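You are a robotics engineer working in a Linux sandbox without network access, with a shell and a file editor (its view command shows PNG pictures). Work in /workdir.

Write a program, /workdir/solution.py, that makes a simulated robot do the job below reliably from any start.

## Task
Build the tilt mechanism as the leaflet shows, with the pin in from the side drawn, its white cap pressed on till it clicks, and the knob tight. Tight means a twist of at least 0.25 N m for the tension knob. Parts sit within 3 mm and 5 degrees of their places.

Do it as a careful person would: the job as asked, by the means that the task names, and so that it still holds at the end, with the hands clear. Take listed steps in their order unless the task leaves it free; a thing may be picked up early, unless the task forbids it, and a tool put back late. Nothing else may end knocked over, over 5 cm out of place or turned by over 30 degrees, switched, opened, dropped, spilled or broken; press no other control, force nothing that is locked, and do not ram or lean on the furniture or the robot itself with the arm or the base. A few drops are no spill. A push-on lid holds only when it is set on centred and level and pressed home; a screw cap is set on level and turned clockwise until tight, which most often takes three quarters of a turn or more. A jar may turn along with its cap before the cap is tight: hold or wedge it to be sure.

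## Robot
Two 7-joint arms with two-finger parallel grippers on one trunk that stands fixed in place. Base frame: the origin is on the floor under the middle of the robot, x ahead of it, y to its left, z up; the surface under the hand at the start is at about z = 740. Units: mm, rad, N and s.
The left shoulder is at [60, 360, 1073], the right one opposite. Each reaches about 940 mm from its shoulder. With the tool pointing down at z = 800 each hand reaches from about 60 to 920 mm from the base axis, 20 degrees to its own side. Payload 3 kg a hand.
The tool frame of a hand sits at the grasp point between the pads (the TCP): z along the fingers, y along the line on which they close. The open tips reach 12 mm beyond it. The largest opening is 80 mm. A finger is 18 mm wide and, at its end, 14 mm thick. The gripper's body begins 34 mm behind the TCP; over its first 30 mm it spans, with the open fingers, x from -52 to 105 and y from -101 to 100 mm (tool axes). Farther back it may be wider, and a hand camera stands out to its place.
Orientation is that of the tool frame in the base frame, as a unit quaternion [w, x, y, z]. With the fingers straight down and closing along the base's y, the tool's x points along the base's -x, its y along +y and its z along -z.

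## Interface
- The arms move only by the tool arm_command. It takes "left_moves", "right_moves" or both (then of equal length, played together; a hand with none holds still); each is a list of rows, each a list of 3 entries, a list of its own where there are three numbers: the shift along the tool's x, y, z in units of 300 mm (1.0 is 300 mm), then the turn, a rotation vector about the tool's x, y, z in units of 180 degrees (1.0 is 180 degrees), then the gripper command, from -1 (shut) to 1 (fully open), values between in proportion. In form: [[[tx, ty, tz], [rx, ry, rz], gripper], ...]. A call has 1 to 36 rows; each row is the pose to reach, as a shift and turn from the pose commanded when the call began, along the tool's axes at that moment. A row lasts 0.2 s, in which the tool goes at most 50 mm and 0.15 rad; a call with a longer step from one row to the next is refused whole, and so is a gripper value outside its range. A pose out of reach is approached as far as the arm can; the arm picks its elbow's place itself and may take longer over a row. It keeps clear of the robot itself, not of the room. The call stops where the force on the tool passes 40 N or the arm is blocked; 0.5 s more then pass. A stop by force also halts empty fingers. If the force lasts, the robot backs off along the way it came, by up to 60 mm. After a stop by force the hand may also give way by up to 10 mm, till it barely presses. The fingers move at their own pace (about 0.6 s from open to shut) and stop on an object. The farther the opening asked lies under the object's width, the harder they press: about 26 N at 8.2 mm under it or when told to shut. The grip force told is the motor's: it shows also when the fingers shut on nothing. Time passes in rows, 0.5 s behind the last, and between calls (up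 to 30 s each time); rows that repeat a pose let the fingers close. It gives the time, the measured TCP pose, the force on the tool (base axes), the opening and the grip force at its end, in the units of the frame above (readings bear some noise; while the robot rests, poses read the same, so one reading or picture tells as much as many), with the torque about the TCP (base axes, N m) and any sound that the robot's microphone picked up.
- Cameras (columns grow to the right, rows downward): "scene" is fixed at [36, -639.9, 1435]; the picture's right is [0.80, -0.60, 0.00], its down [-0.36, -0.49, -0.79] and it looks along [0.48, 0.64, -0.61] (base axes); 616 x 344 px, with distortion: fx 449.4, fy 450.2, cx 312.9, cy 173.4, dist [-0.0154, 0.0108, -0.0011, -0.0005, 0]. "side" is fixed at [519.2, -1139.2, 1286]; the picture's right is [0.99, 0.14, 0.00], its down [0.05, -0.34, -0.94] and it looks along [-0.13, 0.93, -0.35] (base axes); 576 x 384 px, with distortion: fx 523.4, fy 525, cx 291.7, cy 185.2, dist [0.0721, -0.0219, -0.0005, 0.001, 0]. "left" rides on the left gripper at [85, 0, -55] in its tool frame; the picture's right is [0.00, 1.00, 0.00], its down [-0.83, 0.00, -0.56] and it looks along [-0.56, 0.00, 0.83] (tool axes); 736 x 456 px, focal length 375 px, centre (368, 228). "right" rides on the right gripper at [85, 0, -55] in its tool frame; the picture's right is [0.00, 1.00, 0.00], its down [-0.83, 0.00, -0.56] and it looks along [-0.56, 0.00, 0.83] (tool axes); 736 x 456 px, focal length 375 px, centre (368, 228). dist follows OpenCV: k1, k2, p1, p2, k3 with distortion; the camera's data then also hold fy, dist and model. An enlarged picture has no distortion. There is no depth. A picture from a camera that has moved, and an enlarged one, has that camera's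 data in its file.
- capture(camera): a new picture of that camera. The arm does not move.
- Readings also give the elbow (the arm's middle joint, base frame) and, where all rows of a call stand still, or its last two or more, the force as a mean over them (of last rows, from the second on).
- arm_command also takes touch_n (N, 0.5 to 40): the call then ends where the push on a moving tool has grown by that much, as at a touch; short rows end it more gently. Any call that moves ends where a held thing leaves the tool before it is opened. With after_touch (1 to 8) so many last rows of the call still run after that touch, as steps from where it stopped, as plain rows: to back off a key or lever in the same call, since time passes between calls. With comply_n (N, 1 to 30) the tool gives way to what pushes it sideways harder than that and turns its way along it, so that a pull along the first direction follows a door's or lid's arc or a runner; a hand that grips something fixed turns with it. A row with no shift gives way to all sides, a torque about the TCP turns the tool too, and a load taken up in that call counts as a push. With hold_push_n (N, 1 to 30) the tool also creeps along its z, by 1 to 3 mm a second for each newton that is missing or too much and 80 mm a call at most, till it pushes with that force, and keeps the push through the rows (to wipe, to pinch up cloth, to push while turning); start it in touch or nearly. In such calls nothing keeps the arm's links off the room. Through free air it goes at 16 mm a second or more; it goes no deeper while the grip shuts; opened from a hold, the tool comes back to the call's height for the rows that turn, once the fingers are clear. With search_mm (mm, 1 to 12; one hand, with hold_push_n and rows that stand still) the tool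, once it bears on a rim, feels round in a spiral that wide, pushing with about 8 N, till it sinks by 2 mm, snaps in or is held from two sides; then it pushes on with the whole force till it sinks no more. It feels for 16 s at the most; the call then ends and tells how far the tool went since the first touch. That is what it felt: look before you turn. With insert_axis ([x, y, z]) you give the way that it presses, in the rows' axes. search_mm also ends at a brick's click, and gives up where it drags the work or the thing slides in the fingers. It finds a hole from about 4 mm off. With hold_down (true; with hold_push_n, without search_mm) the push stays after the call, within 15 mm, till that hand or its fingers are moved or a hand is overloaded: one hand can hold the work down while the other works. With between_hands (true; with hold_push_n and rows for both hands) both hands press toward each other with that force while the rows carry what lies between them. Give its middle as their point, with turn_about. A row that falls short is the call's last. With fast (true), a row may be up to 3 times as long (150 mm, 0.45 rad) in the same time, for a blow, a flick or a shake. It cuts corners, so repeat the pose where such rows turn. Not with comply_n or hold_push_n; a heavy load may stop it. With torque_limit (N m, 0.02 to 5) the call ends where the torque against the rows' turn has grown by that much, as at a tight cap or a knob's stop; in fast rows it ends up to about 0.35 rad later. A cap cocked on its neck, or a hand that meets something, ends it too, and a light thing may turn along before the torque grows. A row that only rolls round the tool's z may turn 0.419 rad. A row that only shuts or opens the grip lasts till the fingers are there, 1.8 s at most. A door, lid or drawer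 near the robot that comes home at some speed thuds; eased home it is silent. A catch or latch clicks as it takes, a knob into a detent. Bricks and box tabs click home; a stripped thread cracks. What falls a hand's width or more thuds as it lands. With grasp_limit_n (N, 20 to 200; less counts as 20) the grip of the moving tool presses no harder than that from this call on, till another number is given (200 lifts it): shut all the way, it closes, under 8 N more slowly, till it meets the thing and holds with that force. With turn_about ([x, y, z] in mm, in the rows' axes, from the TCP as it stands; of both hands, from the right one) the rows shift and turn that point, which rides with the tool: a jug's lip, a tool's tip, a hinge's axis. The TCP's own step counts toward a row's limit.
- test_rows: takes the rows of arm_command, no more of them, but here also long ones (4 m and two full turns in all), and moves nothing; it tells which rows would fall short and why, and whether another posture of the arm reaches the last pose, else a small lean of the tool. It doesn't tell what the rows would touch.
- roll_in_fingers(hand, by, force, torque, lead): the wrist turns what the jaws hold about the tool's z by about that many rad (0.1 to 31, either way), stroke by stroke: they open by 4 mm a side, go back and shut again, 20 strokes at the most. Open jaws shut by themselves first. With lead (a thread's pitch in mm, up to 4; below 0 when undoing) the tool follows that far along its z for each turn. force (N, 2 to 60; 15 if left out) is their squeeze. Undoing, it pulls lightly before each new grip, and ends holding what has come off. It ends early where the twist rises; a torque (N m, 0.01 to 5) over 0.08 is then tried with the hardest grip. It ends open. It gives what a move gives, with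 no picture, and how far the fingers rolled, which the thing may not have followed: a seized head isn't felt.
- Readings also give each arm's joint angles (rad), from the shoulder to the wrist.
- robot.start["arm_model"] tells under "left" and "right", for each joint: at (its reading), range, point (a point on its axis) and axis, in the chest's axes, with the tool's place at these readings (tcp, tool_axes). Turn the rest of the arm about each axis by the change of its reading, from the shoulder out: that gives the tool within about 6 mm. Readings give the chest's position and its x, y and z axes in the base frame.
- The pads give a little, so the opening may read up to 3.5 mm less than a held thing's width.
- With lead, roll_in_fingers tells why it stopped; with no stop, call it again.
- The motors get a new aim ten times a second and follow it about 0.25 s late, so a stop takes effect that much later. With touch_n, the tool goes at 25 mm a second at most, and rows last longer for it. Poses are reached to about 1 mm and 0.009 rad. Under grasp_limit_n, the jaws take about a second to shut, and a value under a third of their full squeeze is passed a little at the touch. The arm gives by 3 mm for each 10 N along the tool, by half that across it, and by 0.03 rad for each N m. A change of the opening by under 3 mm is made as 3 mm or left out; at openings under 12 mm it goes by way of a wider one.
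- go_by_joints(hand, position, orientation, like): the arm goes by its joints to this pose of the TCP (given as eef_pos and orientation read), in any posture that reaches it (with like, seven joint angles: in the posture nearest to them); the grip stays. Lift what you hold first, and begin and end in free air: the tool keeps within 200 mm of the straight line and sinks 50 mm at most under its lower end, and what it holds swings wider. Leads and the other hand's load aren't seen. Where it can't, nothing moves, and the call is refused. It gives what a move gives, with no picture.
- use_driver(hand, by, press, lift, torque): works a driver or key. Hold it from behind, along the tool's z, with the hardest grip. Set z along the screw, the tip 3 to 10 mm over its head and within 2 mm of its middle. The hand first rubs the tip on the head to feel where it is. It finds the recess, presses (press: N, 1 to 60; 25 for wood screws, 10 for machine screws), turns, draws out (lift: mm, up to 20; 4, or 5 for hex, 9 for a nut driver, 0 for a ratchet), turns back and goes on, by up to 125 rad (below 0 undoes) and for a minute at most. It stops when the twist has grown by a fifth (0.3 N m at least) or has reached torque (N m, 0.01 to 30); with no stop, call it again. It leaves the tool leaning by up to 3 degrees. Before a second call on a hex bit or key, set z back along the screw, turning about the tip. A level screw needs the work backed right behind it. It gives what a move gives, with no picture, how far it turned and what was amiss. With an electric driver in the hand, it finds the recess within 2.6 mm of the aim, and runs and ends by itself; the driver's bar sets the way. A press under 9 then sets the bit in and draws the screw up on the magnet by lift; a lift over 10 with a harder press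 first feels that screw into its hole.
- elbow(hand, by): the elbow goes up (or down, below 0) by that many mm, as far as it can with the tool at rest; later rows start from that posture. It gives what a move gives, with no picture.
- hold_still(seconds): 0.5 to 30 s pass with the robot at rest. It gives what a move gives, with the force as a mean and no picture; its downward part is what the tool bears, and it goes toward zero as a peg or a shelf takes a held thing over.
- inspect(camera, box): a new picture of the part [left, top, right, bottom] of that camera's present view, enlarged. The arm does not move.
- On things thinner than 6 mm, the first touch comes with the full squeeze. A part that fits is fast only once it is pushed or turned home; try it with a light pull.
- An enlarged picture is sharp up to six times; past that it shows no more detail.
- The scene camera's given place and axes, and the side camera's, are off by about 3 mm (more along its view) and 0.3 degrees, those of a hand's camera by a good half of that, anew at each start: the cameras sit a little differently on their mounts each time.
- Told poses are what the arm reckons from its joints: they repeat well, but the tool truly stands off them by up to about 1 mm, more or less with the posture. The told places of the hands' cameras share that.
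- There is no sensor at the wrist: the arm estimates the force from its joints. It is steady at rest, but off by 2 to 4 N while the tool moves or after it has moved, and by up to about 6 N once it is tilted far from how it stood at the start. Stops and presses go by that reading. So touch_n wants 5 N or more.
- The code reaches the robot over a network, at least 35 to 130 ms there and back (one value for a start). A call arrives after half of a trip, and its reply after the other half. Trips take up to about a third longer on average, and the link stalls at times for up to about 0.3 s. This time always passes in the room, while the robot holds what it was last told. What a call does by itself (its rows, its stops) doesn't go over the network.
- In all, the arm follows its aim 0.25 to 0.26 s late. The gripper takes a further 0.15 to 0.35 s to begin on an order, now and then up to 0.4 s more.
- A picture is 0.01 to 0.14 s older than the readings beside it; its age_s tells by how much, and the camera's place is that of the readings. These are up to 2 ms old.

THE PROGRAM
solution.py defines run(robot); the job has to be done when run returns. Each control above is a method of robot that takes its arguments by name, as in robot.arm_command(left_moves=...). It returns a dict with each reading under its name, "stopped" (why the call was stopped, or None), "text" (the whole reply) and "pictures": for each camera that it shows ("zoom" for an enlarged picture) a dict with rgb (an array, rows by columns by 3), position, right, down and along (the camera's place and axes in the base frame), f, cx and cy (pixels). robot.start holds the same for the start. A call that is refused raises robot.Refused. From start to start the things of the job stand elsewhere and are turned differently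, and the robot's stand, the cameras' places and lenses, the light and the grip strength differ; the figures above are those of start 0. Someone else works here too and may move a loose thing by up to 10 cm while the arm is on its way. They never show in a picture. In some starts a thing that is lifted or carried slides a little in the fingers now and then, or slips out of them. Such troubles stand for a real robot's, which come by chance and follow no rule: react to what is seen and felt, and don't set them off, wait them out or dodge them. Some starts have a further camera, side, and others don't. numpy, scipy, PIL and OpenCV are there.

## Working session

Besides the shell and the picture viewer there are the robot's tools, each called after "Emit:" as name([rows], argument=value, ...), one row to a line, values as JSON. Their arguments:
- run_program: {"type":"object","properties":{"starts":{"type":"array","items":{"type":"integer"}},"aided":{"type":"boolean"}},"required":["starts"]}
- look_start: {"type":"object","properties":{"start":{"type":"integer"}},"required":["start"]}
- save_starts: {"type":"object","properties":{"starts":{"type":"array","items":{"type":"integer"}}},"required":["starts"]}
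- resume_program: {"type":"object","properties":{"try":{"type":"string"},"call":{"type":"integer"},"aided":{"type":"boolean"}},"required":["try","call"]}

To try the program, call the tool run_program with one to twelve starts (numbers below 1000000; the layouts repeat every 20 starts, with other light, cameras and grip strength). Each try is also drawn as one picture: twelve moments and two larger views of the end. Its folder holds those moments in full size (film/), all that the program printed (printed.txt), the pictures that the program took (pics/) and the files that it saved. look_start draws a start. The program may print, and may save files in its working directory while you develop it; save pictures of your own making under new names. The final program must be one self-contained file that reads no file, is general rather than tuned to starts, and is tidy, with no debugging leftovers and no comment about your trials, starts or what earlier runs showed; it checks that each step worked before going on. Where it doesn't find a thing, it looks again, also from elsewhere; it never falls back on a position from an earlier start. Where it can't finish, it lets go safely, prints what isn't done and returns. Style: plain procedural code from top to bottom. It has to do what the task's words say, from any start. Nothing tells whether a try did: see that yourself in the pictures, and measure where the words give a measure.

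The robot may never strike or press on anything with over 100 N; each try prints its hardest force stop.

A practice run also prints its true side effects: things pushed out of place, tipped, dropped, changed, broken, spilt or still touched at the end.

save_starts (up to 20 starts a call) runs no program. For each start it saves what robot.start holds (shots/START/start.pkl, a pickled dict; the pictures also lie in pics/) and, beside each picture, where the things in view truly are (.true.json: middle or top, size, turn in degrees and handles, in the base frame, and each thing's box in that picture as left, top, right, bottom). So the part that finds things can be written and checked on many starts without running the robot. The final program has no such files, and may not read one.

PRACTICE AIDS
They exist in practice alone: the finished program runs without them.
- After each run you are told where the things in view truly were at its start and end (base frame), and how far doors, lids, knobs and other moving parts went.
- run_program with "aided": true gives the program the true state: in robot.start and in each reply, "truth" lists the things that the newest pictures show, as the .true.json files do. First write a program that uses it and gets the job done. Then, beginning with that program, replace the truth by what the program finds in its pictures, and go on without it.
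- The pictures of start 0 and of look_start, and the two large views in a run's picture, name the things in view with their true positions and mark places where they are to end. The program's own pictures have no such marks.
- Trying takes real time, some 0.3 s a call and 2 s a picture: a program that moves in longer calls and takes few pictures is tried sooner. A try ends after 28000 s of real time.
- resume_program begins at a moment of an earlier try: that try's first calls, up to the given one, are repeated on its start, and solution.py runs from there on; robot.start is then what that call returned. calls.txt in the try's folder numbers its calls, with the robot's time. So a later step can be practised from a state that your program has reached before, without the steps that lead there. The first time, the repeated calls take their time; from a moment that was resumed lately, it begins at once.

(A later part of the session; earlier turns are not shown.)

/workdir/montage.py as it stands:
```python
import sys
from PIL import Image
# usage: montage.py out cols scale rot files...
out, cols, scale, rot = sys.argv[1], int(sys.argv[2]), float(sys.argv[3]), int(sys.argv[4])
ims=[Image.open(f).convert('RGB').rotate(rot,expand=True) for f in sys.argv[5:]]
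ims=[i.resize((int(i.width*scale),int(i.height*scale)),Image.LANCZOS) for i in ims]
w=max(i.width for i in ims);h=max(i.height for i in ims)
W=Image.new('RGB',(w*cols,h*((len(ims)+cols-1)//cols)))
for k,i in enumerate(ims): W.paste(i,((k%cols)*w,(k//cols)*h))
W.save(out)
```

```bash
cd /workdir && python kl.py 040_start369 "===== the cover after call 1022" 0 150 | grep -v "^ \[.*G200" | cut -c1-190 | head -120
```

```text
===== the cover after call 1022
 see 304 r plate 0.76 at [586.57 89.72 743.43] yaw -0.2 
 see 305 r cover 0.22 at [635.51 91.6 805.68] yaw -59.9 [48.94 2.02 62.25 -0.85 0.46 -59.74] 
 see 306 r cover 0.35 0.35/182 0.28/199 0.23/188 at [632.51 95.58 797.09] yaw -60.0 [45.93 6. 53.66 -2.02 4.49 -59.71] 
!!!!! SETBACK the cover is not in its seat
 [1030 t=1111] r 13 [539.9 -289.6 1049.2] yaw 0 F [1.1 0.6 0.3] Mz 0.09 o 79.4 g 0.1 
 [1031 t=1112] l 1 [541. 470.8 1060.3] yaw -0 F [0. 0.3 -0.2] Mz -0.01 o 79.6 g 0.0 
 [1031 t=1112] r 1 [541.2 -289.4 1059.4] yaw 0 F [1.3 0.1 -1.2] Mz -0.05 o 79.4 g 0.1 
 [1032 t=1114] l 8 [619.4 190.1 1061.1] yaw 0 F [0.5 1.3 0.1] Mz 0.16 o 79.6 g 0.0 
 [1032 t=1114] r 8 [619.8 -190.3 1060.1] yaw 0 F [0.3 0.3 0. ] Mz 0.2 o 79.4 g 0.3 
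 see 307 l cover 0.24 0.27/112 0.24/162 0.24/119 up [0.24 0.02 -0.97] at [637.03 -194.7 760.48] yaw 135.2 
 see 308 l cover 0.25 0.25/183 0.23/208 0.22/229 up [-1. 0. -0.02] at [551.77 387.97 769.47] yaw -179.9 
 see 309 r cover 0.66 0.66/203 0.65/203 0.52/147 up [-0.7 -0.13 -0.7 ] at [630.02 156.83 788.84] yaw 104.9 [43.25 67.23 45.41 91.82 110.92 -46.44] 
 [1038 t=1127] l 1 [619.8 190. 1061.5] yaw 0 F [0.7 1.1 -0.4] Mz 0.17 o 79.6 g 0.0 
 [1038 t=1127] r 1 [620.9 -190.3 1060.1] yaw 0 F [1. 0.2 -0.7] Mz 0.18 o 79.4 g 0.0 
 [1039 t=1130] l 5 [451.1 190.1 1059.9] yaw 0 F [0.6 0.5 -0.8] Mz 0.07 o 79.6 g 0.2 
 [1039 t=1130] r 5 [450.7 -190. 1059.6] yaw -0 F [1. -0.5 1.2] Mz 0.09 o 79.4 g 0.0 
 see 310 l knob 0.28 0.28/258 0.22/312 0.19/308 at [627.37 -210.15 739.19] yaw 29.6 
 see 311 l cover 0.34 0.34/171 0.34/145 0.34/142 up [-0.83 0.11 0.55] at [659.94 98.83 801.1 ] yaw -148.2 [73.35 9.32 57.67 75.58 6.59 -137.86] 
 see 312 l cover 0.48 0.54/131 0.48/203 0.43/199 up [-0.73 0.25 -0.64] at [661.16 58.64 813.3 ] yaw -30.3 [74.68 -30.86 69.87 154.43 -28.66 -72.76] 
 see 313 l cover 0.58 0.58/192 0.53/202 0.27/137 up [-0.75 -0.17 0.63] at [660.64 58.01 813.56] yaw -21.7 [74.17 -31.5 70.13 -4.87 50.57 -13.62] 
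 see 314 l cover 0.32 0.32/222 0.31/219 0.31/163 up [-1. -0. 0.06] at [627.19 -176.72 762.44] yaw -147.2 
 see 315 r cover 0.57 0.57/200 0.56/200 0.52/200 up [-0.67 -0.26 -0.7 ] at [672.02 171.39 774.04] yaw 119.2 [85.21 81.92 30.61 82.2 120.88 -50.68] 
 see 316 r cover 0.58 0.58/199 0.48/230 0.10/23 up [-0.66 -0.26 -0.7 ] at [669.41 167.93 777.59] yaw 119.2 [82.62 78.45 34.16 82.22 120.9 -50.68] 
 [1049 t=1153] l 1 [451.3 190.1 1060. ] yaw 0 F [1. 0.6 -0.4] Mz 0.14 o 79.6 g 0.0 
 [1049 t=1153] r 1 [450.9 -189.9 1059.6] yaw 0 F [1.4 -0.6 1. ] Mz 0.09 o 79.4 g 0.0 
 [1050 t=1156] l 7 [689.4 230.5 1060.6] yaw 0 F [0.9 -0.6 -0.2] Mz 0.05 o 79.6 g 0.0 
 [1050 t=1156] r 7 [689.8 -229.6 1059.8] yaw -0 F [1.8 1.4 0. ] Mz 0.13 o 79.4 g 0.0 
 see 317 l cover 0.37 0.37/207 0.29/123 0.26/121 up [-0.91 -0.04 -0.42] at [631.25 35.42 789.11] yaw -43.3 [44.84 -54.17 45.68 -121.57 52.33 76.53] 
 see 318 l cover 0.26 0.26/138 0.24/177 0.24/137 up [-0.76 0. -0.65] at [557.74 380. 783.06] yaw -165.0 
 see 319 r cover 0.68 0.68/229 0.68/229 0.68/229 up [-0.78 0.14 -0.62] at [718.11 -508.84 772.49] yaw -106.1 
 see 320 r cover 0.68 0.68/229 0.68/229 0.00/229 up [-0.78 0.14 -0.62] at [717.62 -507.82 773.78] yaw -106.1 
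 see 321 r cover 0.68 0.68/231 0.68/230 0.68/229 up [-0.78 0.14 -0.61] at [847.55 -506.72 773.16] yaw -106.0 
 see 322 r cover 0.68 0.68/231 0.68/230 0.00/231 up [-0.78 0.14 -0.61] at [847.28 -506.23 773.82] yaw -106.0 
 plan cover right RELAY cost 34.76 [847.28 -506.23 773.82] up [-0.78 0.14 -0.61] gap 20.0 w 45 [-0. 0.02 13.5 ] tilt 0.60 last -0.55
 [1059 t=1174] l 8 [539.3 471. 1050. ] yaw -0 F [0.5 -0.1 -0.4] Mz 0.02 o 79.6 g 0.0 
 [1060 t=1178] r 14 [827.3 -462.6 865.9] yaw 96 F [0.8 1.3 -0.4] Mz 0.04 o 79.4 g 0.0 
 [1061 t=1180] r 2 [847.1 -496.4 865.5] yaw 110 F [1.5 0.2 0. ] Mz 0.04 o 79.4 g 0.0 
 see 323 r cover 0.07 up [-0.78 0.14 -0.61] at [845.28 -506.14 773.26] yaw -106.1 
 [1064 t=1182] l 5 [540.6 470.7 1058.9] yaw -0 F [-0.6 0.6 0.1] Mz -0.03 o 79.6 g 0.0 
 [1064 t=1182] r 5 [846.5 -495.8 1059.8] yaw 110 F [2.4 0.3 1.1] Mz 0.01 o 79.4 g 0.0 
 [1065 t=1186] l 14 [619.8 189.9 1059.9] yaw 0 F [-0.7 -0.1 -0.4] Mz 0.01 o 79.6 g 0.1 
 [1065 t=1186] r 14 [635. -210.5 1059.4] yaw 7 F [2.4 0.2 -0.2] Mz 0.06 o 79.4 g 0.1 
 [1066 t=1186] l 1 [620.5 190.4 1059.5] yaw 0 F [-0.2 -0.2 -1.2] Mz 0.03 o 79.6 g 0.1 
 [1066 t=1186] r 1 [620.3 -190.9 1060.3] yaw 0 F [2.7 -0.3 0.1] Mz 0.08 o 79.4 g 0.0 
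 see 324 l cover 0.29 0.29/139 0.27/139 0.26/106 up [-0.07 0.3 0.95] at [636.07 -193.94 723.71] yaw 0.7 
 see 325 l cover 0.33 0.33/210 0.28/151 0.27/229 up [-1. 0. -0.04] at [578.64 395.08 740.52] yaw 0.0 
 see 326 r cover 0.67 0.67/203 0.67/202 0.53/141 up [-0.71 0. -0.7 ] at [633.6 154.05 791.54] yaw 90.0 [46.85 64.46 48.11 100.26 100.59 -42.11] 
 [1072 t=1199] l 1 [620.4 190.2 1059.7] yaw 0 F [-0.1 -0.3 -0.9] Mz 0.01 o 79.6 g 0.1 
 [1072 t=1199] r 1 [620. -190.5 1060.5] yaw 0 F [2.8 0.1 -0.1] Mz 0.1 o 79.4 g 0.2 
 [1073 t=1200] l 5 [450. 190.7 1060.2] yaw -0 F [0.4 0.2 0.4] Mz 0.2 o 79.6 g 0.0 
 [1073 t=1200] r 5 [449.4 -189.7 1060.5] yaw -0 F [0.7 0.9 1.5] Mz 0.07 o 79.4 g 0.1 
 see 327 l knob 0.25 0.25/263 0.22/265 0.20/319 at [627.79 -209.3 739.6 ] yaw 29.5 
 see 328 l cover 0.34 0.34/144 0.33/141 0.32/129 up [-0.73 0.11 0.67] at [638.55 95.13 800.13] yaw 30.2 [51.96 5.56 56.7 -3.98 48.05 24.77] 
 see 329 l cover 0.56 0.56/139 0.51/144 0.50/139 up [-0.78 0. 0.63] at [644.73 57.49 789.93] yaw 0.0 [58.25 -32.06 46.5 0.1 51.13 0.09] 
 see 330 l cover 0.46 0.46/140 0.41/126 0.30/90 up [-0.77 0.03 0.64] at [644.74 57.45 790.94] yaw -0.0 [58.26 -32.1 47.51 2.64 50.18 -1.13] 
 see 331 l cover 0.31 0.31/221 0.31/165 0.30/165 up [-0.99 -0.01 0.1 ] at [619.64 -167.14 770.78] yaw -146.3 
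 see 332 r cover 0.62 0.62/202 0.59/198 0.57/200 up [-0.7 -0.13 -0.7 ] at [666.96 169.1 776.25] yaw 105.0 [80.16 79.62 32.82 91.8 110.85 -46.53] 
 see 333 r cover 0.66 0.66/203 0.55/230 0.12/25 up [-0.7 -0.13 -0.7 ] at [664.85 167.39 778.04] yaw 105.0 [78.06 77.9 34.61 91.79 110.86 -46.5 ] 
 plan cover right RELAY cost 16.96 [664.85 167.39 778.04] up [-0.7 -0.13 -0.7 ] gap 6.0 w 45 [-0. 0.02 13.5 ] tilt -0.20 last 1.2
 [1083 t=1225] l 9 [540.3 470.4 1049.1] yaw 0 F [1.1 1.1 0.4] Mz -0.01 o 79.6 g 0.0 
 [1084 t=1228] r 14 [665.1 157.9 866.3] yaw 90 F [0.1 0.5 0.6] Mz 0.1 o 79.4 g 0.1 
 see 334 r cover 0.71 up [-0.75 -0.14 -0.65] at [663.71 168.43 780.47] yaw 106.0 [76.91 78.93 37.04 89.62 108.15 -49.76] 
 plan cover right RELAY cost 15.10 [663.71 168.43 780.47] up [-0.75 -0.14 -0.65] gap 5.0 w 45 [-0. 0.02 13.5 ] tilt -0.20 last 1.2
 [1088 t=1234] r 4 [664.1 158.1 800.6] yaw 90 F [0.1 0.8 2.1] Mz 0.01 o 59.4 g 0.0 T12 
 see 335 r cover 0.05 up [-0.75 -0.17 -0.64] at [663.58 167.89 779.29] yaw 106.2 [76.78 78.4 35.86 90.76 107.36 -52.93] 
!!!!! SETBACK the cover is not under the hand
 [1093 t=1239] r 2 [663.6 157.8 865.3] yaw 90 F [1.7 1. -0.4] Mz 0.06 o 63.6 g 0.1 
 [1095 t=1244] r 14 [539.5 -288.9 1049.3] yaw -0 F [1.8 1.3 0.6] Mz 0.21 o 79.4 g 0.1 
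 [1096 t=1244] l 1 [540.6 471.4 1059.7] yaw 0 F [0.9 1. -0.1] Mz -0.03 o 79.6 g 0.0 
 [1096 t=1244] r 1 [539.5 -288.6 1059.7] yaw -0 F [2.5 1.3 0.3] Mz 0.07 o 79.4 g 0.0 
 [1097 t=1247] l 8 [620. 189.4 1059.7] yaw -0 F [1.2 -0.3 -0.2] Mz 0.03 o 79.6 g 0.1 
 [1097 t=1247] r 8 [619.7 -190.6 1059.7] yaw -0 F [1.1 0.9 -0.3] Mz 0.22 o 79.4 g 0.1 
 see 336 l cover 0.25 0.26/129 0.25/170 0.25/164 up [-0.19 -0.18 -0.97] at [636.15 -198.64 756.04] yaw 1.1 
 see 337 l cover 0.22 0.26/144 0.23/207 0.22/263 up [-0.72 -0.01 -0.69] at [554.59 392.06 775.03] yaw -180.0 
 see 338 r cover 0.67 0.67/203 0.67/203 0.55/109 up [-0.7 -0.13 -0.7 ] at [631.86 163.48 781.98] yaw 105.0 [45.07 73.89 38.55 91.79 110.88 -46.47] 
 see 339 r cover 0.79 0.79/164 0.68/202 0.18/23 up [-0.64 -0.31 0.7 ] at [632.06 167.76 777.62] yaw 55.3 [45.27 78.17 34.19 -40.71 25.41 60.79] 
 [1104 t=1259] l 1 [619.4 190.1 1059.9] yaw 0 F [0.9 -0.3 0. ] Mz 0.1 o 79.6 g 0.1 
 [1104 t=1259] r 1 [620.3 -189.9 1060.1] yaw -0 F [1. 1. 0.1] Mz 0.14 o 79.4 g 0.0 
 [1105 t=1261] l 5 [449.6 190.4 1059.6] yaw 0 F [0.1 0. -0.8] Mz 0.1 o 79.6 g 0.1 
 [1105 t=1261] r 5 [450.3 -189.9 1059.4] yaw -0 F [2.3 0.1 0.5] Mz 0.1 o 79.4 g 0.1 
 see 340 l knob 0.26 0.26/269 0.24/268 0.21/357 at [631.63 -206.36 742.19] yaw 48.4 
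 see 341 l cover 0.49 0.49/135 0.43/136 0.41/197 up [-0.77 0.01 0.63] at [640.86 57.52 794.91] yaw 0.2 [54.39 -32.04 51.48 0.98 50.62 -0.21] 
 see 342 l cover 0.57 0.57/126 0.55/133 0.20/89 up [-0.64 0.44 -0.63] at [682.83 57.84 828.92] yaw -47.9 [96.35 -31.6 85.49 143.61 -44.87 -68.62] 
 see 343 l cover 0.37 0.37/212 0.36/196 0.35/197 up [-0.78 0.04 -0.62] at [655.54 99.68 821.34] yaw -0.3 [68.94 10.16 77.91 159.32 2.15 -77. ] 
 see 344 l cover 0.32 0.32/207 0.31/229 0.30/215 up [-0.99 0.01 0.11] at [603.57 -194.52 760.6 ] yaw 26.5 
 see 345 r cover 0.61 0.61/201 0.58/200 0.57/197 up [-0.7 -0.13 -0.7 ] at [661.89 161.1 784.41] yaw 104.9 [75.12 71.6 40.98 91.81 110.9 -46.48] 
 see 346 r cover 0.58 0.58/201 0.52/230 0.06/25 up [-0.7 -0.13 -0.7 ] at [665.82 162.52 782.99] yaw 104.9 [79.04 73.03 39.56 91.81 110.9 -46.46] 
 [1115 t=1283] l 1 [450.1 190.3 1060.1] yaw 0 F [-0.6 -0.1 -0.5] Mz 0.07 o 79.6 g 0.0 
 [1115 t=1283] r 1 [450.2 -190. 1060. ] yaw -0 F [1.9 0.4 0.5] Mz 0.12 o 79.4 g 0.1 
 [1116 t=1285] l 7 [689.7 230.1 1060.2] yaw -0 F [0.8 0.8 0.8] Mz 0.06 o 79.6 g 0.0 
 [1116 t=1285] r 7 [690.1 -229.4 1060.9] yaw 0 F [1.8 1.6 0.5] Mz 0.09 o 79.4 g 0.1 
 see 347 l cover 0.27 0.27/175 0.26/135 0.25/180 up [-0.78 -0.09 -0.62] at [562.13 385.97 783.79] yaw -134.3 
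 see 348 l cover 0.35 0.35/205 0.34/208 0.31/111 up [-0.91 -0.04 -0.41] at [630.79 39.87 796.69] yaw -43.0 [44.37 -49.72 53.26 -121.41 52.1 76.62] 
 see 349 r cover 0.70 0.70/230 0.69/229 0.68/230 up [-0.79 -0. -0.61] at [856.75 -498.94 783.18] yaw -90.0 
 see 350 r cover 0.68 0.68/230 0.68/230 0.00/230 up [-0.43 0.66 0.61] at [856.73 -498.94 783.17] yaw -21.7 
 [1123 t=1299] l 1 [690. 229.8 1059.8] yaw -0 F [0.3 1.1 1.1] Mz 0.02 o 79.6 g 0.0 
 [1123 t=1299] r 1 [689.9 -229.4 1060. ] yaw 0 F [1.6 1.4 0.1] Mz 0.1 o 79.4 g 0.0 
 [1124 t=1301] l 5 [539.8 320. 1059.9] yaw 0 F [0.6 0.6 -1.6] Mz 0.03 o 79.6 g 0.0 
 [1124 t=1301] r 5 [539.7 -320. 1059.9] yaw 0 F [1.7 -0.2 0.9] Mz 0.04 o 79.4 g 0.1 
 see 351 l cover 0.24 0.24/229 0.23/230 0.22/169 up [-0.75 -0. -0.66] at [539.49 698.15 747.96] yaw 105.0 
 see 352 l cover 0.31 0.31/157 0.27/146 0.27/89 up [-0.74 -0.18 -0.65] at [346.25 212.81 772.73] yaw -149.8 
 see 353 l cover 0.77 0.77/210 0.77/210 0.76/211 up [-0.75 0.14 -0.64] at [644.99 17.72 784.43] yaw -105.6 [58.64 -71.83 41. -90.02 107.2 50.21] 
 see 354 l cover 0.77 0.77/210 0.68/230 0.24/32 up [-0.75 0.14 -0.64] at [647.36 14.18 780.21] yaw -105.6 [61.02 -75.36 36.78 -90.04 107.2 50.22] 
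 plan cover right RELAY cost 17.52 [647.36 14.18 780.21] up [-0.75 0.14 -0.64] gap 9.8 w 45 [-0. 0.02 13.5 ] tilt -0.20 last -0.55
 [1131 t=1314] l 5 [540. 470.8 1049.8] yaw -0 F [0.3 0.4 0. ] Mz 0.06 o 79.6 g 0.1 
 [1132 t=1317] r 13 [646.8 24.6 866.4] yaw 90 F [0.7 1.1 1.2] Mz 0.02 o 79.4 g 0.1 
 see 355 r cover 0.19 up [-0.77 0.14 -0.62] at [650.23 16.76 780.79] yaw -106.0 [63.88 -72.77 37.36 -89.43 106.06 51.82] 
 see 356 r cover 0.23 0.25/206 0.25/205 0.23/267 up [-1. -0. 0.04] at [597.39 230.64 750.52] yaw 29.1 
 see 357 r cover 0.25 0.25/205 0.21/179 0.21/156 up [-0.98 0.01 0.18] at [632.67 -31.92 768.27] yaw 101.5 
 [1137 t=1328] r 13 [539.1 -289.7 1050.3] yaw -0 F [2. 1.4 0.3] Mz 0.1 o 79.4 g 0.0 
 [1138 t=1329] l 1 [540.5 470.4 1060.4] yaw 0 F [0.5 0.3 -0.1] Mz 0.14 o 79.6 g 0.1 
 [1138 t=1329] r 1 [539.6 -289.9 1059.5] yaw -0 F [2. 0.8 0.2] Mz 0.04 o 79.4 g 0.1 
 [1139 t=1332] l 8 [619.7 191.1 1061.3] yaw -0 F [0.7 -0.2 -0.4] Mz 0.06 o 79.6 g 0.0 
 [1139 t=1332] r 8 [618.9 -189.7 1059.9] yaw -0 F [2.7 0.1 0. ] Mz 0.05 o 79.4 g 0.1 
 see 358 l cover 0.31 0.31/117 0.28/146 0.27/145 at [637.02 -193.59 739.89] yaw -75.0 
 see 359 l cover 0.33 0.33/217 0.33/153 0.25/155 up [-1. 0. -0.04] at [578.51 402.11 747.05] yaw 0.0 
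 see 360 r cover 0.67 0.67/203 0.67/203 0.53/146 up [-0.7 -0.13 -0.7 ] at [629.22 158.55 786.84] yaw 105.0 [42.45 68.95 43.41 91.78 110.87 -46.49] 
 see 361 r cover 0.80 0.80/162 0.67/204 0.16/23 up [-0.64 -0.31 0.7 ] at [629.08 158.56 786.83] yaw 55.4 [42.31 68.97 43.4 -40.72 25.45 60.86] 
 [1146 t=1344] l 1 [619.5 190.1 1061.5] yaw -0 F [0.6 -0.4 -0.5] Mz 0.02 o 79.6 g 0.1 
```

```bash
cd /workdir && D=runs/040_start369 && python montage.py /tmp/m.png 3 0.6 0 $D/fit_304.jpg $D/fit_306.jpg $D/fit_309.jpg $D/fit_311.jpg $D/fit_319.jpg $D/fit_353.jpg $D/fit_334.jpg $D/fit_339.jpg $D/fit_343.jpg; ls $D | grep -v "fit_\|state_"
```

```text
calls.txt
film
film.png
log.txt
pics
printed.txt
solution.py
```

View /tmp/m.png

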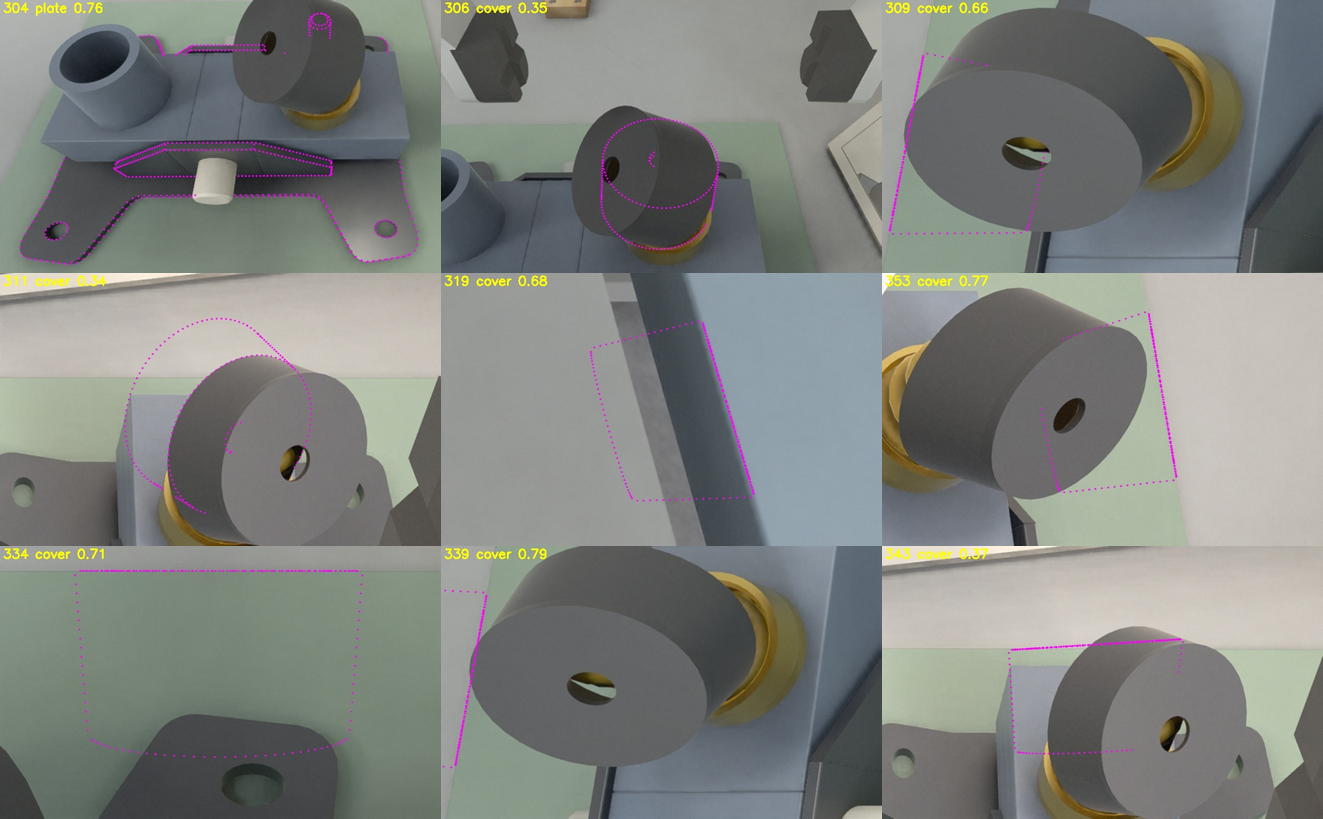

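```bash
cd /workdir && grep -n "INJECT\|=====" runs/040_start355/log.txt | tail -4; python kl.py 040_start355 "INJECT ['spring'" 0 45 | grep -v "^ \[.*G200" | cut -c1-190; echo; grep -n "INJECT\|=====" runs/040_start378/log.txt | tail -4;  python kl.py 040_start378 "INJECT ['knob'" 0 70 | grep -v "^ \[.*G200" | cut -c1-190
```

```text
461:===== the spring after call 414
475:##### INJECT ['spring', 'mid', 0.93]
482:===== the spring after call 432
669:===== leaving after call 595
INJECT ['spring', 'mid', 0.93]
 [427 t=552] r 12 [589.6 1.1 859.1] yaw 58 F [-0.9 -1.5 -0.4] Mz 0.3 o 31.9 g 17.6 
 [428 t=553] r 3 [638. 39.5 885. ] yaw 60 F [-1.4 -0.8 -0.8] Mz 0.25 o 39.7 g 0.0 
===== the spring after call 432
 see 109 r plate 0.80 at [587.91 39.77 743.29] yaw 0.0 
 see 110 r spring 0.29 at [636.47 37.58 787.92] yaw -30.2 [48.56 -2.21 44.63 -0.44 2.8 -30.15] 
 see 111 r spring 0.30 0.30/233 0.29/260 0.26/249 at [635.36 37.1 788.41] yaw -25.4 [47.45 -2.69 45.12 -2.25 6.53 -25.19] 
!!!!! SETBACK the spring is not in its seat
 [440 t=566] r 12 [541. -340. 1050.7] yaw 0 F [-0.5 0.9 -0.9] Mz 0.22 o 79.8 g 0.1 
 [441 t=567] l 1 [540.2 420.2 1059.9] yaw -0 F [-0.1 1.7 -1.2] Mz -0.04 o 80.0 g 0.0 
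 [441 t=567] r 1 [541.7 -339.4 1060.9] yaw 0 F [0.3 -0.4 -1.2] Mz 0.06 o 79.8 g 0.1 
 [442 t=570] l 7 [620.5 191.7 1060.2] yaw 0 F [-1. 0.2 -0.6] Mz -0.04 o 80.0 g 0.1 
 [442 t=570] r 7 [619.9 -190. 1059.8] yaw 0 F [1. 1.7 -2.2] Mz 0.03 o 79.8 g 0.0 
 see 112 l spring 0.35 0.58/62 0.55/56 0.54/47 up [-0.22 0.7 0.68] at [519.2 -29.41 745.28] yaw 156.0 [-68.73 -69.17 1.99 -3.11 62.84 139.51] 
 see 113 r spring 0.99 0.99/101 0.99/98 0.46/41 up [-0.97 -0.25 0.02] at [546.5 -12.81 762.85] yaw 80.8 [-41.42 -52.57 19.56 -113.93 -0.91 112.69] 
 see 114 r spring 1.00 1.00/100 1.00/99 1.00/96 up [-0.99 -0.14 0.02] at [546.41 -12.84 763.05] yaw 85.6 [-41.51 -52.6 19.76 -116.14 5.45 116.79] 
 plan spring right RELAY cost 56.42 [546.41 -12.84 763.05] up [-0.99 -0.14 0.02] gap -3.4 w 32 [0.05 -0. 19.97] tilt 0.60 last -0.55
 [448 t=582] l 7 [540.9 418.5 1050.2] yaw -0 F [-0.1 1.7 -0.3] Mz -0.01 o 80.0 g 0.1 
 [449 t=586] r 14 [561.1 -78.4 866.1] yaw 102 F [0.6 -1.4 -0.8] Mz 0.17 o 79.8 g 0.1 
 [450 t=588] r 9 [522.6 -7.4 866.4] yaw 167 F [-1.5 -0.9 -0.3] Mz 0.3 o 79.8 g 0.0 
 see 115 r spring 0.99 0.99/99 0.99/97 0.99/97 up [-0.96 -0.27 0.02] at [545.86 -14.06 762.2 ] yaw 80.7 [-42.07 -53.82 18.91 -113.31 -2.1 111.97] 
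 plan spring right RELAY cost 58.64 [545.86 -14.06 762.2 ] up [-0.96 -0.27 0.02] gap -4.0 w 32 [0.05 -0. 19.97] tilt 0.60 last -0.55
 [454 t=595] r 4 [521.8 -8.9 800.2] yaw 167 F [-2.9 -3.2 1.9] Mz 0.31 o 36.0 g 0.0 T12 stopped in row 4 (right hand): TOUCH
!!!!! SETBACK the right hand was stopped: stopped in row 4 (right hand): TOUCH
 [458 t=600] r 2 [523. -9. 865.2] yaw 167 F [-2.2 0.5 -0.9] Mz 0.04 o 40.0 g 0.0 
 plan spring right RELAY cost 62.64 [545.86 -14.06 762.2 ] up [-0.96 -0.27 0.02] gap -4.0 w 32 [0.05 -0. 19.97] tilt 0.60 last -0.55
 [460 t=604] r 3 [523.2 -7.5 866.4] yaw 167 F [-2.5 -0.2 -1.4] Mz 0.15 o 80.0 g 0.0 
 see 116 r spring 0.99 0.99/100 0.97/97 0.97/96 up [-0.96 -0.28 0.02] at [545.88 -14.01 762.17] yaw 80.4 [-42.04 -53.77 18.88 -113.15 -2.88 111.56] 
 plan spring right RELAY cost 62.80 [545.88 -14.01 762.17] up [-0.96 -0.28 0.02] gap -4.0 w 32 [0.05 -0. 19.97] tilt 0.60 last -0.55
 [464 t=612] r 4 [522. -8.5 800. ] yaw 167 F [-0.7 -1.5 2. ] Mz 0.39 o 36.2 g 0.0 T12 stopped in row 4 (right hand): TOUCH
!!!!! SETBACK the right hand was stopped: stopped in row 4 (right hand): TOUCH

558:===== the cover after call 507
632:===== the knob after call 576
647:##### INJECT ['knob', 'mid', 0.85]
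654:===== the knob after call 595
INJECT ['knob', 'mid', 0.85]
 [590 t=779] r 11 [599.8 42.8 846.3] yaw 61 F [-0.2 -0.4 -1. ] Mz 0.08 o 45.4 g 21.4 
 [591 t=780] r 3 [615.7 101.2 875.9] yaw 59 F [1. -0.9 -0.1] Mz -0.07 o 53.4 g 0.1 
===== the knob after call 595
 [596 t=788] r 11 [539.3 -241.3 1049.8] yaw -0 F [0.5 -0.3 -0.3] Mz 0.02 o 80.0 g 0.1 
 [597 t=789] l 1 [539.9 518.2 1059.4] yaw -0 F [-0.4 0.6 -0.3] Mz -0.12 o 80.0 g 0.1 
 [597 t=789] r 1 [539.5 -241.3 1060. ] yaw 0 F [1.4 -0.5 -1.3] Mz -0.12 o 80.0 g 0.2 
 [598 t=792] l 9 [620.3 190. 1060. ] yaw 0 F [-0.6 1. 0.7] Mz 0.19 o 80.0 g 0.1 
 [598 t=792] r 9 [619.4 -189.8 1059.9] yaw 0 F [0.5 0.6 -1. ] Mz 0.2 o 80.0 g 0.1 
 see 163 l knob 0.45 0.45/336 0.36/374 0.34/375 up [-0. -0. -1.] at [637.85 12.11 767.94] yaw -4.8 [69.58 -108.34 25.33 -179.66 5.5 0.27] 
 see 164 l knob 0.76 0.76/349 0.76/349 0.76/349 up [0.01 0.08 -1. ] at [636.78 12.03 770.07] yaw 176.2 [68.52 -108.45 27.46 -3.9 -179.57 -7.19] 
 see 165 l knob 0.74 0.74/348 0.36/336 0.35/324 up [0.01 0.08 -1. ] at [636.8 11.97 769.94] yaw 176.2 [68.54 -108.51 27.32 -3.91 -179.53 -7.11] 
 plan knob right RELAY cost 15.41 [636.8 11.97 769.94] up [0.01 0.08 -1. ] gap 17.4 w 46 [-0. 0. 14.] tilt -0.55 last 1.2
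 [604 t=810] l 10 [539.4 519.5 1049.8] yaw -0 F [0.3 -0.6 0.3] Mz 0.07 o 80.0 g 0.1 
 [605 t=814] r 14 [635.2 -12.1 866.4] yaw 92 F [0.5 -0.2 1.6] Mz -0.04 o 80.0 g 0.1 
 [606 t=815] r 2 [637.7 12.6 866.9] yaw 105 F [0.4 -0.1 0.4] Mz 0.15 o 80.0 g 0.0 
 see 166 r knob 0.82 0.82/256 0.47/270 0.40/265 up [0.01 0.08 -1. ] at [636.78 13.13 769.6 ] yaw 176.3 [68.49 -107.35 26.98 -3.71 -179.57 -6.76] 
 plan knob right RELAY cost 13.84 [636.78 13.13 769.6 ] up [0.01 0.08 -1. ] gap 16.3 w 46 [-0. 0. 14.] tilt -0.55 last 1.2
 [610 t=825] r 5 [636.5 14.7 783.9] yaw 105 F [-0.1 0.2 0.4] Mz 0.05 o 60.0 g 0.1 T12 
 see 167 r knob 0.69 up [0.01 0.08 -1. ] at [636.79 12.6 769.73] yaw 176.7 [68.52 -107.88 27.11 -3.14 -179.57 -6.95] 
 [612 t=827] r 3 [637.1 14.2 756.2] yaw 105 F [-0.5 0.3 1.3] Mz 0.12 o 60.0 g 0.1 T8 
 [614 t=830] r 2 [637.2 14.2 756.4] yaw 105 F [-0.4 0.2 1.1] Mz 0.12 o 46.9 g 20.8 G20 
 [615 t=830] r 1 [636.6 13.8 775.6] yaw 105 F [0.7 0.1 -1.3] Mz -0.04 o 46.9 g 20.5 
 [616 t=835] r 14 [540.5 -86.7 796.5] yaw 32 F [0.7 -0.4 -2.5] Mz 0.11 o 46.7 g 20.6 
##### GAVE UP
```

```bash
cd /workdir && cat t33.py; cat t22.py; cat t32.py; cat ed.py; python kl.py 040_start346 "INJECT ['cover'" 0 400 | grep "see\|plan\|!!!" | cut -c1-190 | head -24; grep -n "cap" runs/040_start378/log.txt | cut -c1-200 | tail -8
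```

```text
exec(open('t22.py').read().split("if __name__")[0])
run = 'runs/037_start369'
vars(state).update(pickle.load(open(f'{run}/state_528.pkl', 'rb')))
def whole(k, hand):
    v = make_view(load(f'{run}/pics/{k}_{hand}.png')); Tl = v['T'] @ inv(state.cameras[hand].mount); v['hand'] = [(fingers(80), Tl)]
    v['labels'] = colour_map(v, state.grey[hand]); blank_leaflet(v); return v
def rel(x): return plate() @ pose(x[:3], np.radians(x[3:]))
for k, z, T in ((582, 584, rel([-6.39, -37.17, 48.57, -37.47, 19.84, 64.92])), (595, 597, rel([-13.23, -40.59, 54.9, -31.38, 51.07, 77.63])), (620, 622, rel([-6.82, -36.65, 49.62, -32.79, 29.26, 87.22]))):
    w = whole(k, 'left')
    for z in (z - 1, z, z + 2):
        try: v = make_view(load(f'{run}/pics/{z}_zoom.png'))
        except Exception: continue
        others = [(s, A) for s, A in things() if length((A - T)[:3, 3]) < 150]
        res = [fit([v], SHAPES['cover'], T @ s, [2, 2, 2, .1, .1, 0], others, 4) for s in [np.eye(4)] + mirrored(w, 'cover', T)]
        B = max(res, key=lambda m: m[1] ** 3 * m[2])[0]
        m = silhouette(w, [(SHAPES['cover'], B)], 1)
        print(k, z, [(round(r[1], 2), r[2]) for r in res], B[:3, 3], B[2, :3], shows_colour(w, 'cover', B), np.mean(w['labels'][m] == LABEL['dark']))
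import glob, json, pickle, time, sys
from PIL import Image
exec(compile(''.join(open(f).read() for f in ['p1_geom.py','p2_parts.py','p3_arm.py','p4_find.py','p5_job.py']), 'lib', 'exec'))
np.set_printoptions(precision=2, suppress=True, linewidth=200)
def load(fn):
    d = json.load(open(fn[:-4] + '.json')); d['rgb'] = np.array(Image.open(fn).convert('RGB')); return d
def draw(view, shape, T, out):
    im = (255 * (view["soft"] / 255) ** 0.7).astype(np.uint8).copy()
    for u, v in project(view, apply(T, visible_edges(view, shape, T)[:, :3])):
        cv2.circle(im, (int(u * 8), int(v * 8)), 8, (255, 0, 255), -1, cv2.LINE_AA, 3)
    cv2.imwrite(out, im[::-1, ::-1, ::-1])
if __name__ == '__main__':
    run = '033_start359'
    vars(state).update(pickle.load(open(f'runs/{run}/state_187.pkl', 'rb')))
    print(state.cradles['pin'][:3, 3], yaw_of(state.cradles['pin']))
    C = [prism(rectangle(-25, 89, -20, 20), -30, -19, gap=1), prism(rectangle(5, 15, -9, 9), -19, -1, gap=1), prism(rectangle(53, 63, -9, 9), -19, -1, gap=1)]
    fs = sorted(glob.glob(f'runs/{run}/pics/*_zoom.png'))
    print([f[-12:-9] for f in fs])
    for k, fn in enumerate([f for f in fs if f[-12:-9] in ('137', '141','163','179','180', '181')]):
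        v = make_view(load(fn))
        T, s, n = fit([v], C[:1], state.cradles['pin'], [3,3,.3,.004,.004,.02], reach=6)
        print(fn, T[:3,3], s)
        draw(v, C, T, f'/tmp/c{k}.jpg')
exec(open("t22.py").read().split("if __name__")[0])
def show(p, name):
    G = p.place @ p.grip
    print("  plan", name, p.hand, "ready" if p.ready else "RELAY", "cost %.2f" % p.cost, p.place[:3, 3], "gap %.1f" % clearance(G, grasp_boxes(p.width, 4), obstacles(but=p.place)), "w", p.width, "yaw %.0f" % np.degrees(np.arctan2(-G[0, 1], G[1, 1])), "tilt %.2f" % np.arcsin(G[2, 0]), "last", p.last_tilt)
vars(state).update(pickle.load(open('runs/037_start376/state_108.pkl', 'rb')))
state.places['stop'] = [flat(497.4, -148.4, 740), flat(725.3, 0.5, 747)]
tg = plate() @ SEATS['stops'][0]; print(plate()[:3, 3])
for T in state.places['stop']:
    print(arrival('stop', T, tg, PARTS['stop'].grips, SIDE))
    p = plan_grasp('stop', T, tg, PARTS['stop'].grips, SIDE)
    if p.cost < np.inf: show(p, 'stop')
    p = plan_detour('stop', T, tg, PARTS['stop'].grips, SIDE)
    if p.cost < np.inf: show(p, 'stop')
vars(state).update(pickle.load(open('runs/037_start378/state_351.pkl', 'rb')))
T = plate() @ pose((47.4, -42.5, 17.3), np.radians((57.1, 42.9, -104.07))); state.places['cup'] = [T]
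t0 = time.time(); show(plan_pick('cup', plate() @ SEATS['cup'] @ pose((0, 0, 9)), PARTS['cup'].grips, SIDE), 'cup'); print(time.time() - t0)
for x in ([48.45, -30.65, 24.65, 67.22, 70.64, -66.88], [49.37, -30.99, 23.48, 66.68, 70.05, -67.25]):
    state.places['cup'] = [plate() @ pose(x[:3], np.radians(x[3:]))]
    t0 = time.time(); show(plan_pick('cup', plate() @ SEATS['cup'] @ pose((0, 0, 9)), PARTS['cup'].grips, SIDE), 'cup'); print(time.time() - t0)
vars(state).update(pickle.load(open('runs/037_start376/state_108.pkl', 'rb')))
for xy in ((21, -9), (20, 7), (-12, 12), (0, 0), (-30, 5), (35, 14), (62, 14), (86, 14), (60, -20)):
    state.places['stop'] = [plate() @ flat(*xy, 4)]
    t0 = time.time(); p = plan_pick('stop', plate() @ SEATS['stops'][0], PARTS['stop'].grips, SIDE); print(xy, end=''); show(p, 'stop')
print(time.time() - t0)
state.places['stop'] = []; state.places['housing'] = [flat(806, 213, 740, np.radians(113)) @ pose((-6, 0, 0))]
show(plan_pick('housing', plate() @ SEATS['housing'], PARTS['housing'].grips, SIDE), 'housing')
def sub(f, a, b, n=1):
    s = open(f).read(); assert s.count(a) == n, (f, a, s.count(a)); open(f, 'w').write(s.replace(a, b))
def redef(f, name, text):
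    """replace a top-level def by text (empty: delete)"""
    import re
    s = open(f).read(); m = re.search(rf'^def {name}\(.*?(?=\n\n\n|\Z)', s, re.S | re.M); assert m, name
    end = m.end() + (3 if not text and s[m.end():m.end()+3] == '\n\n\n' else 0)
    out = s[:m.start()] + text.strip('\n') + s[end:]
    open(f, 'w').write(out if out.endswith('\n') else out + '\n')
 see 146 r plate 0.63 at [488.59 -59.9 742.88] yaw -0.1 
 see 147 r cover 0.18 at [540.13 -61.35 803.25] yaw 45.1 [51.55 -1.32 60.36 0.9 -0.61 45.2 ] 
 see 148 r cover 0.25 0.25/194 0.23/186 0.20/203 up [0.13 -0.07 0.99] at [542. -62.51 804.25] yaw 45.1 [53.42 -2.48 61.37 -0.87 -8.38 44.87] 
!!!!! SETBACK the cover is not in its seat
 see 149 l knob 0.26 0.26/265 0.24/250 0.20/164 at [537.09 -121.92 742.06] yaw 45.7 [48.65 -61.9 -0.82 -0.04 -0.06 45.84] 
 see 150 l cover 0.25 0.25/132 0.21/187 at [535.97 -121.9 742.82] yaw 0.0 [47.53 -61.88 -0.07 0.01 0.02 0.14] 
 see 151 l cover 0.20 0.20/235 0.20/174 0.18/283 up [-0.71 -0.03 -0.7 ] at [636.13 523.44 778.01] yaw 120.0 
 see 152 l cover 0.65 0.65/205 0.65/136 0.65/136 up [-0.73 0.14 -0.67] at [533.1 -130.47 784.55] yaw -105.3 [44.68 -70.46 41.67 -90.93 108.66 48.78] 
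 see 153 l cover 0.74 0.74/176 0.66/205 0.20/32 up [-0.74 0.05 0.67] at [533.44 -130.64 784.33] yaw -84.3 [45.02 -70.62 41.45 38.37 36.19 -80.43] 
 see 154 l cover 0.27 0.27/233 0.26/230 0.26/183 up [-1. -0. 0.07] at [664.86 -147.12 753.19] yaw -149.3 
 see 155 l cover 0.26 0.26/147 0.21/256 0.21/230 up [0.15 -0.05 -0.99] at [459.61 274.12 747.62] yaw -150.2 
 see 156 r knob 0.07 0.07/371 0.07/369 0.05/370 at [616.05 -215.11 738.92] yaw 21.7 
 see 157 r cover 0.04 0.04/293 0.04/188 up [0. -0. -1.] at [619.21 -214.43 766.55] yaw 0.0 
 see 158 r cover 0.33 0.33/229 0.32/171 0.32/170 up [-0.99 -0.01 0.12] at [611.2 -176.53 790.99] yaw -9.8 
 see 159 r cover 0.27 0.30/148 0.29/140 0.27/226 up [-0.77 -0.01 -0.64] at [506.12 -357.5 771.3 ] yaw -90.0 
 see 160 l cover 0.31 0.31/229 0.31/171 0.25/169 up [-0.75 -0.01 -0.67] at [389.16 525.56 767.71] yaw 90.0 
 see 161 l cover 0.57 0.61/138 0.59/87 0.57/204 up [-0.73 0.14 -0.67] at [567.12 -123.08 792.18] yaw -105.3 [78.68 -62.99 49.3 -91.05 108.72 48.83] 
 see 162 l cover 0.30 0.30/324 0.29/320 0.26/329 up [-0.02 -0.01 -1. ] at [444.77 292.14 785.84] yaw -30.0 
 see 163 r cover 0.28 0.28/205 0.24/217 0.23/165 up [-0.81 0.04 -0.58] at [493.01 -358.14 767.67] yaw -105.5 
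 see 164 r cover 0.56 0.56/168 0.55/170 0.35/231 up [-0.82 -0.16 0.54] at [633.3 -121.75 753.95] yaw -32.4 
 see 165 r cover 0.59 0.59/168 0.57/168 0.06/175 up [-0.64 -0.55 -0.54] at [672.72 -133.5 788.96] yaw 45.7 
 see 166 r cover 0.59 0.59/179 0.57/185 0.57/175 up [-0.87 -0. -0.49] at [574.66 -68.79 820.64] yaw 0.3 [86.09 -8.67 77.76 155.18 0.49 -90.95] 
 see 167 r cover 0.59 0.59/177 0.53/174 0.29/103 up [-0.87 -0. -0.49] at [574.78 -69.14 820.89] yaw 0.3 [86.21 -9.02 78.01 -155.02 -0.15 91.07] 
 see 168 r knob 0.19 0.19/380 0.18/372 0.16/372 at [816.55 -477.27 740.95] yaw 39.1 
218:===== the cap after call 206
219:  plan cap right ready cost 4.26 [506.5  -31.5  770.64] up [0. 0. 1.] gap 20.0 w 18 [-8.5  0.  -0. ] tilt -0.33 last None
223:   see 072 r cap 0.97 0.97/167 0.67/194 0.55/112  at [505.96 -31.54 769.15] yaw 89.6 moved [-0.04  0.54 -1.49  0.   -0.07  0.09]  
226:  plan cap right ready cost 2.24 [505.96 -31.54 769.15] up [0. 0. 1.] gap 20.0 w 18 [-8.5  0.  -0. ] tilt -0.33 last None
229:   see 075 r cap 0.93   at [506.   -31.09 768.88] yaw 89.7 moved [ 0.46 -0.04 -0.27  0.   -0.15  0.14]  
237:   see 077 r cap 0.92   at [573.76  68.21 771.81] yaw 89.7 moved [ 0.09  0.63  0.31 -0.    0.35 -0.18] [  2.42 -53.88  29.17  -0.42  -0.02  89.54] 
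245:   see 081 r cap 0.97   at [573.78  67.88 771.8 ] yaw 89.7 moved [-0.13 -0.32 -0.12 -0.   -0.    0.01] [  1.96 -54.25  29.05  -0.42  -0.02  89.55] 
273:   see 086 r cap 0.96   at [571.66  91.19 770.33] yaw 90.4 moved [-0.86  0.02 -0.1   0.   -0.36  0.15] [ -0.02 -31.36  27.2    0.29  -0.29  90.16] 
```

```bash
cd /workdir && D=runs/040_start346 && python montage.py /tmp/m.png 3 0.6 0 $D/fit_146.jpg $D/fit_148.jpg $D/fit_152.jpg $D/fit_161.jpg $D/fit_164.jpg $D/fit_166.jpg; ls $D/state_*; ls $D/pics | grep png | awk -F_ '{printf "%s_%s ", $1, substr($2,1,1)}' | cut -c900-2000; grep -n "see 14[6-9]\|see 15[0-9]\|t=" $D/log.txt | grep -A12 "see 148" | cut -c1-80
```

```text
runs/040_start346/state_121.pkl
runs/040_start346/state_143.pkl
runs/040_start346/state_172.pkl
runs/040_start346/state_2.pkl
runs/040_start346/state_224.pkl
runs/040_start346/state_245.pkl
runs/040_start346/state_304.pkl
runs/040_start346/state_336.pkl
runs/040_start346/state_374.pkl
runs/040_start346/state_394.pkl
runs/040_start346/state_46.pkl
runs/040_start346/state_488.pkl
runs/040_start346/state_509.pkl
runs/040_start346/state_66.pkl
runs/040_start346/state_93.pkl
 423_z 424_z 428_z 440_z 441_z 442_z 450_l 451_z 452_z 453_r 454_z 455_z 456_z 457_z 460_z 461_l 464_z 474_z 481_z 482_l 483_z 487_z 503_l 504_r 508_l 509_r 510_z 511_z 515_z 516_l 519_z 527_z 528_z 537_z 538_z 540_z 541_l 545_z 546_r 549_z 561_z 562_z 563_z 570_l 571_z 572_z 573_z 574_z 575_z 576_z 577_z 578_r 579_z 580_z 582_z 583_z 586_l 587_z 588_z 589_z 590_r 591_z 592_z 593_z 594_z 596_z 599_l 600_r 601_z 602_z 603_z 604_z 607_l 608_r 609_z 610_z 611_z 612_z 615_l 616_z 617_z 618_z 619_r 620_z 622_z 623_z 624_z 625_z 626_z 629_l 630_z 631_z 632_z 633_z 634_r 635_z 636_z 639_l 640_z 641_z 642_z 644_z 645_r 648_z 649_r 650_z 651_z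 652_z 653_z 654_z 657_l 658_z 659_z 660_z 661_z 662_z 664_r 665_z 666_z 667_z 668_z 669_z 672_l 673_z 674_z 675_z 676_z 677_r 678_z 679_z 680_z 682_z 683_z 686_z 687_r 688_z 689_z 691_z 692_r 693_z 694_z 695_z 698_l 699_z 700_z 701_z 702_z 704_z 705_z 706_z 707_r 708_z 709_z 712_l 713_z 714_z 715_z 716_z 717_r 718_z 719_z 720_z 721_z 722_z 726_l 727_r 728_z 729_z 730_z 731_z 734_l 735_z 736_r 737_z 738_z 739_z 740_z 741_z 744_l 745_z 746_z 747_z 748_z 74
560:   see 148 r cover 0.25 0.25/194 0.23/186 0.20/203 up [ 0.13 -0.07  0.99] at
562:      [513 t=646] l 2 [ 541.   320.9 1049.5] yaw -0 F [ 1.2  0.  -0.5] Mz -0
563:      [514 t=647] l 2 [ 541.   320.9 1049.5] yaw -0 F [ 1.6 -0.1 -0.5] Mz -0
564:      [515 t=648] r 2 [539.9 -61.4 874.3] yaw 75 F [ 1.  -0.7 -0.8] Mz 0.03 
565:      [516 t=649] r 2 [539.9 -61.4 874.3] yaw 75 F [ 1.  -1.  -0.7] Mz 0.03 
566:      [517 t=650] l 5 [ 541.3  320.8 1059.6] yaw -0 F [-1.5  0.8 -1.4] Mz -0
567:      [517 t=650] r 5 [ 538.9  -61.  1060.6] yaw 75 F [ 1.2  2.5 -2.6] Mz 0.
568:      [518 t=653] l 11 [ 620.1  189.9 1059.3] yaw -0 F [-0.5  1.5 -2.3] Mz -
569:      [518 t=653] r 11 [ 620.1 -189.4 1059.7] yaw -0 F [-1.4 -1.1  0.7] Mz -
570:   see 149 l knob 0.26 0.26/265 0.24/250 0.20/164  at [ 537.09 -121.92  742.
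571:   see 150 l cover 0.25 0.25/132 0.21/187  at [ 535.97 -121.9   742.82] yaw 
572:   see 151 l cover 0.20 0.20/235 0.20/174 0.18/283 up [-0.71 -0.03 -0.7 ] at
573:   see 152 l cover 0.65 0.65/205 0.65/136 0.65/136 up [-0.73  0.14 -0.67] at
```

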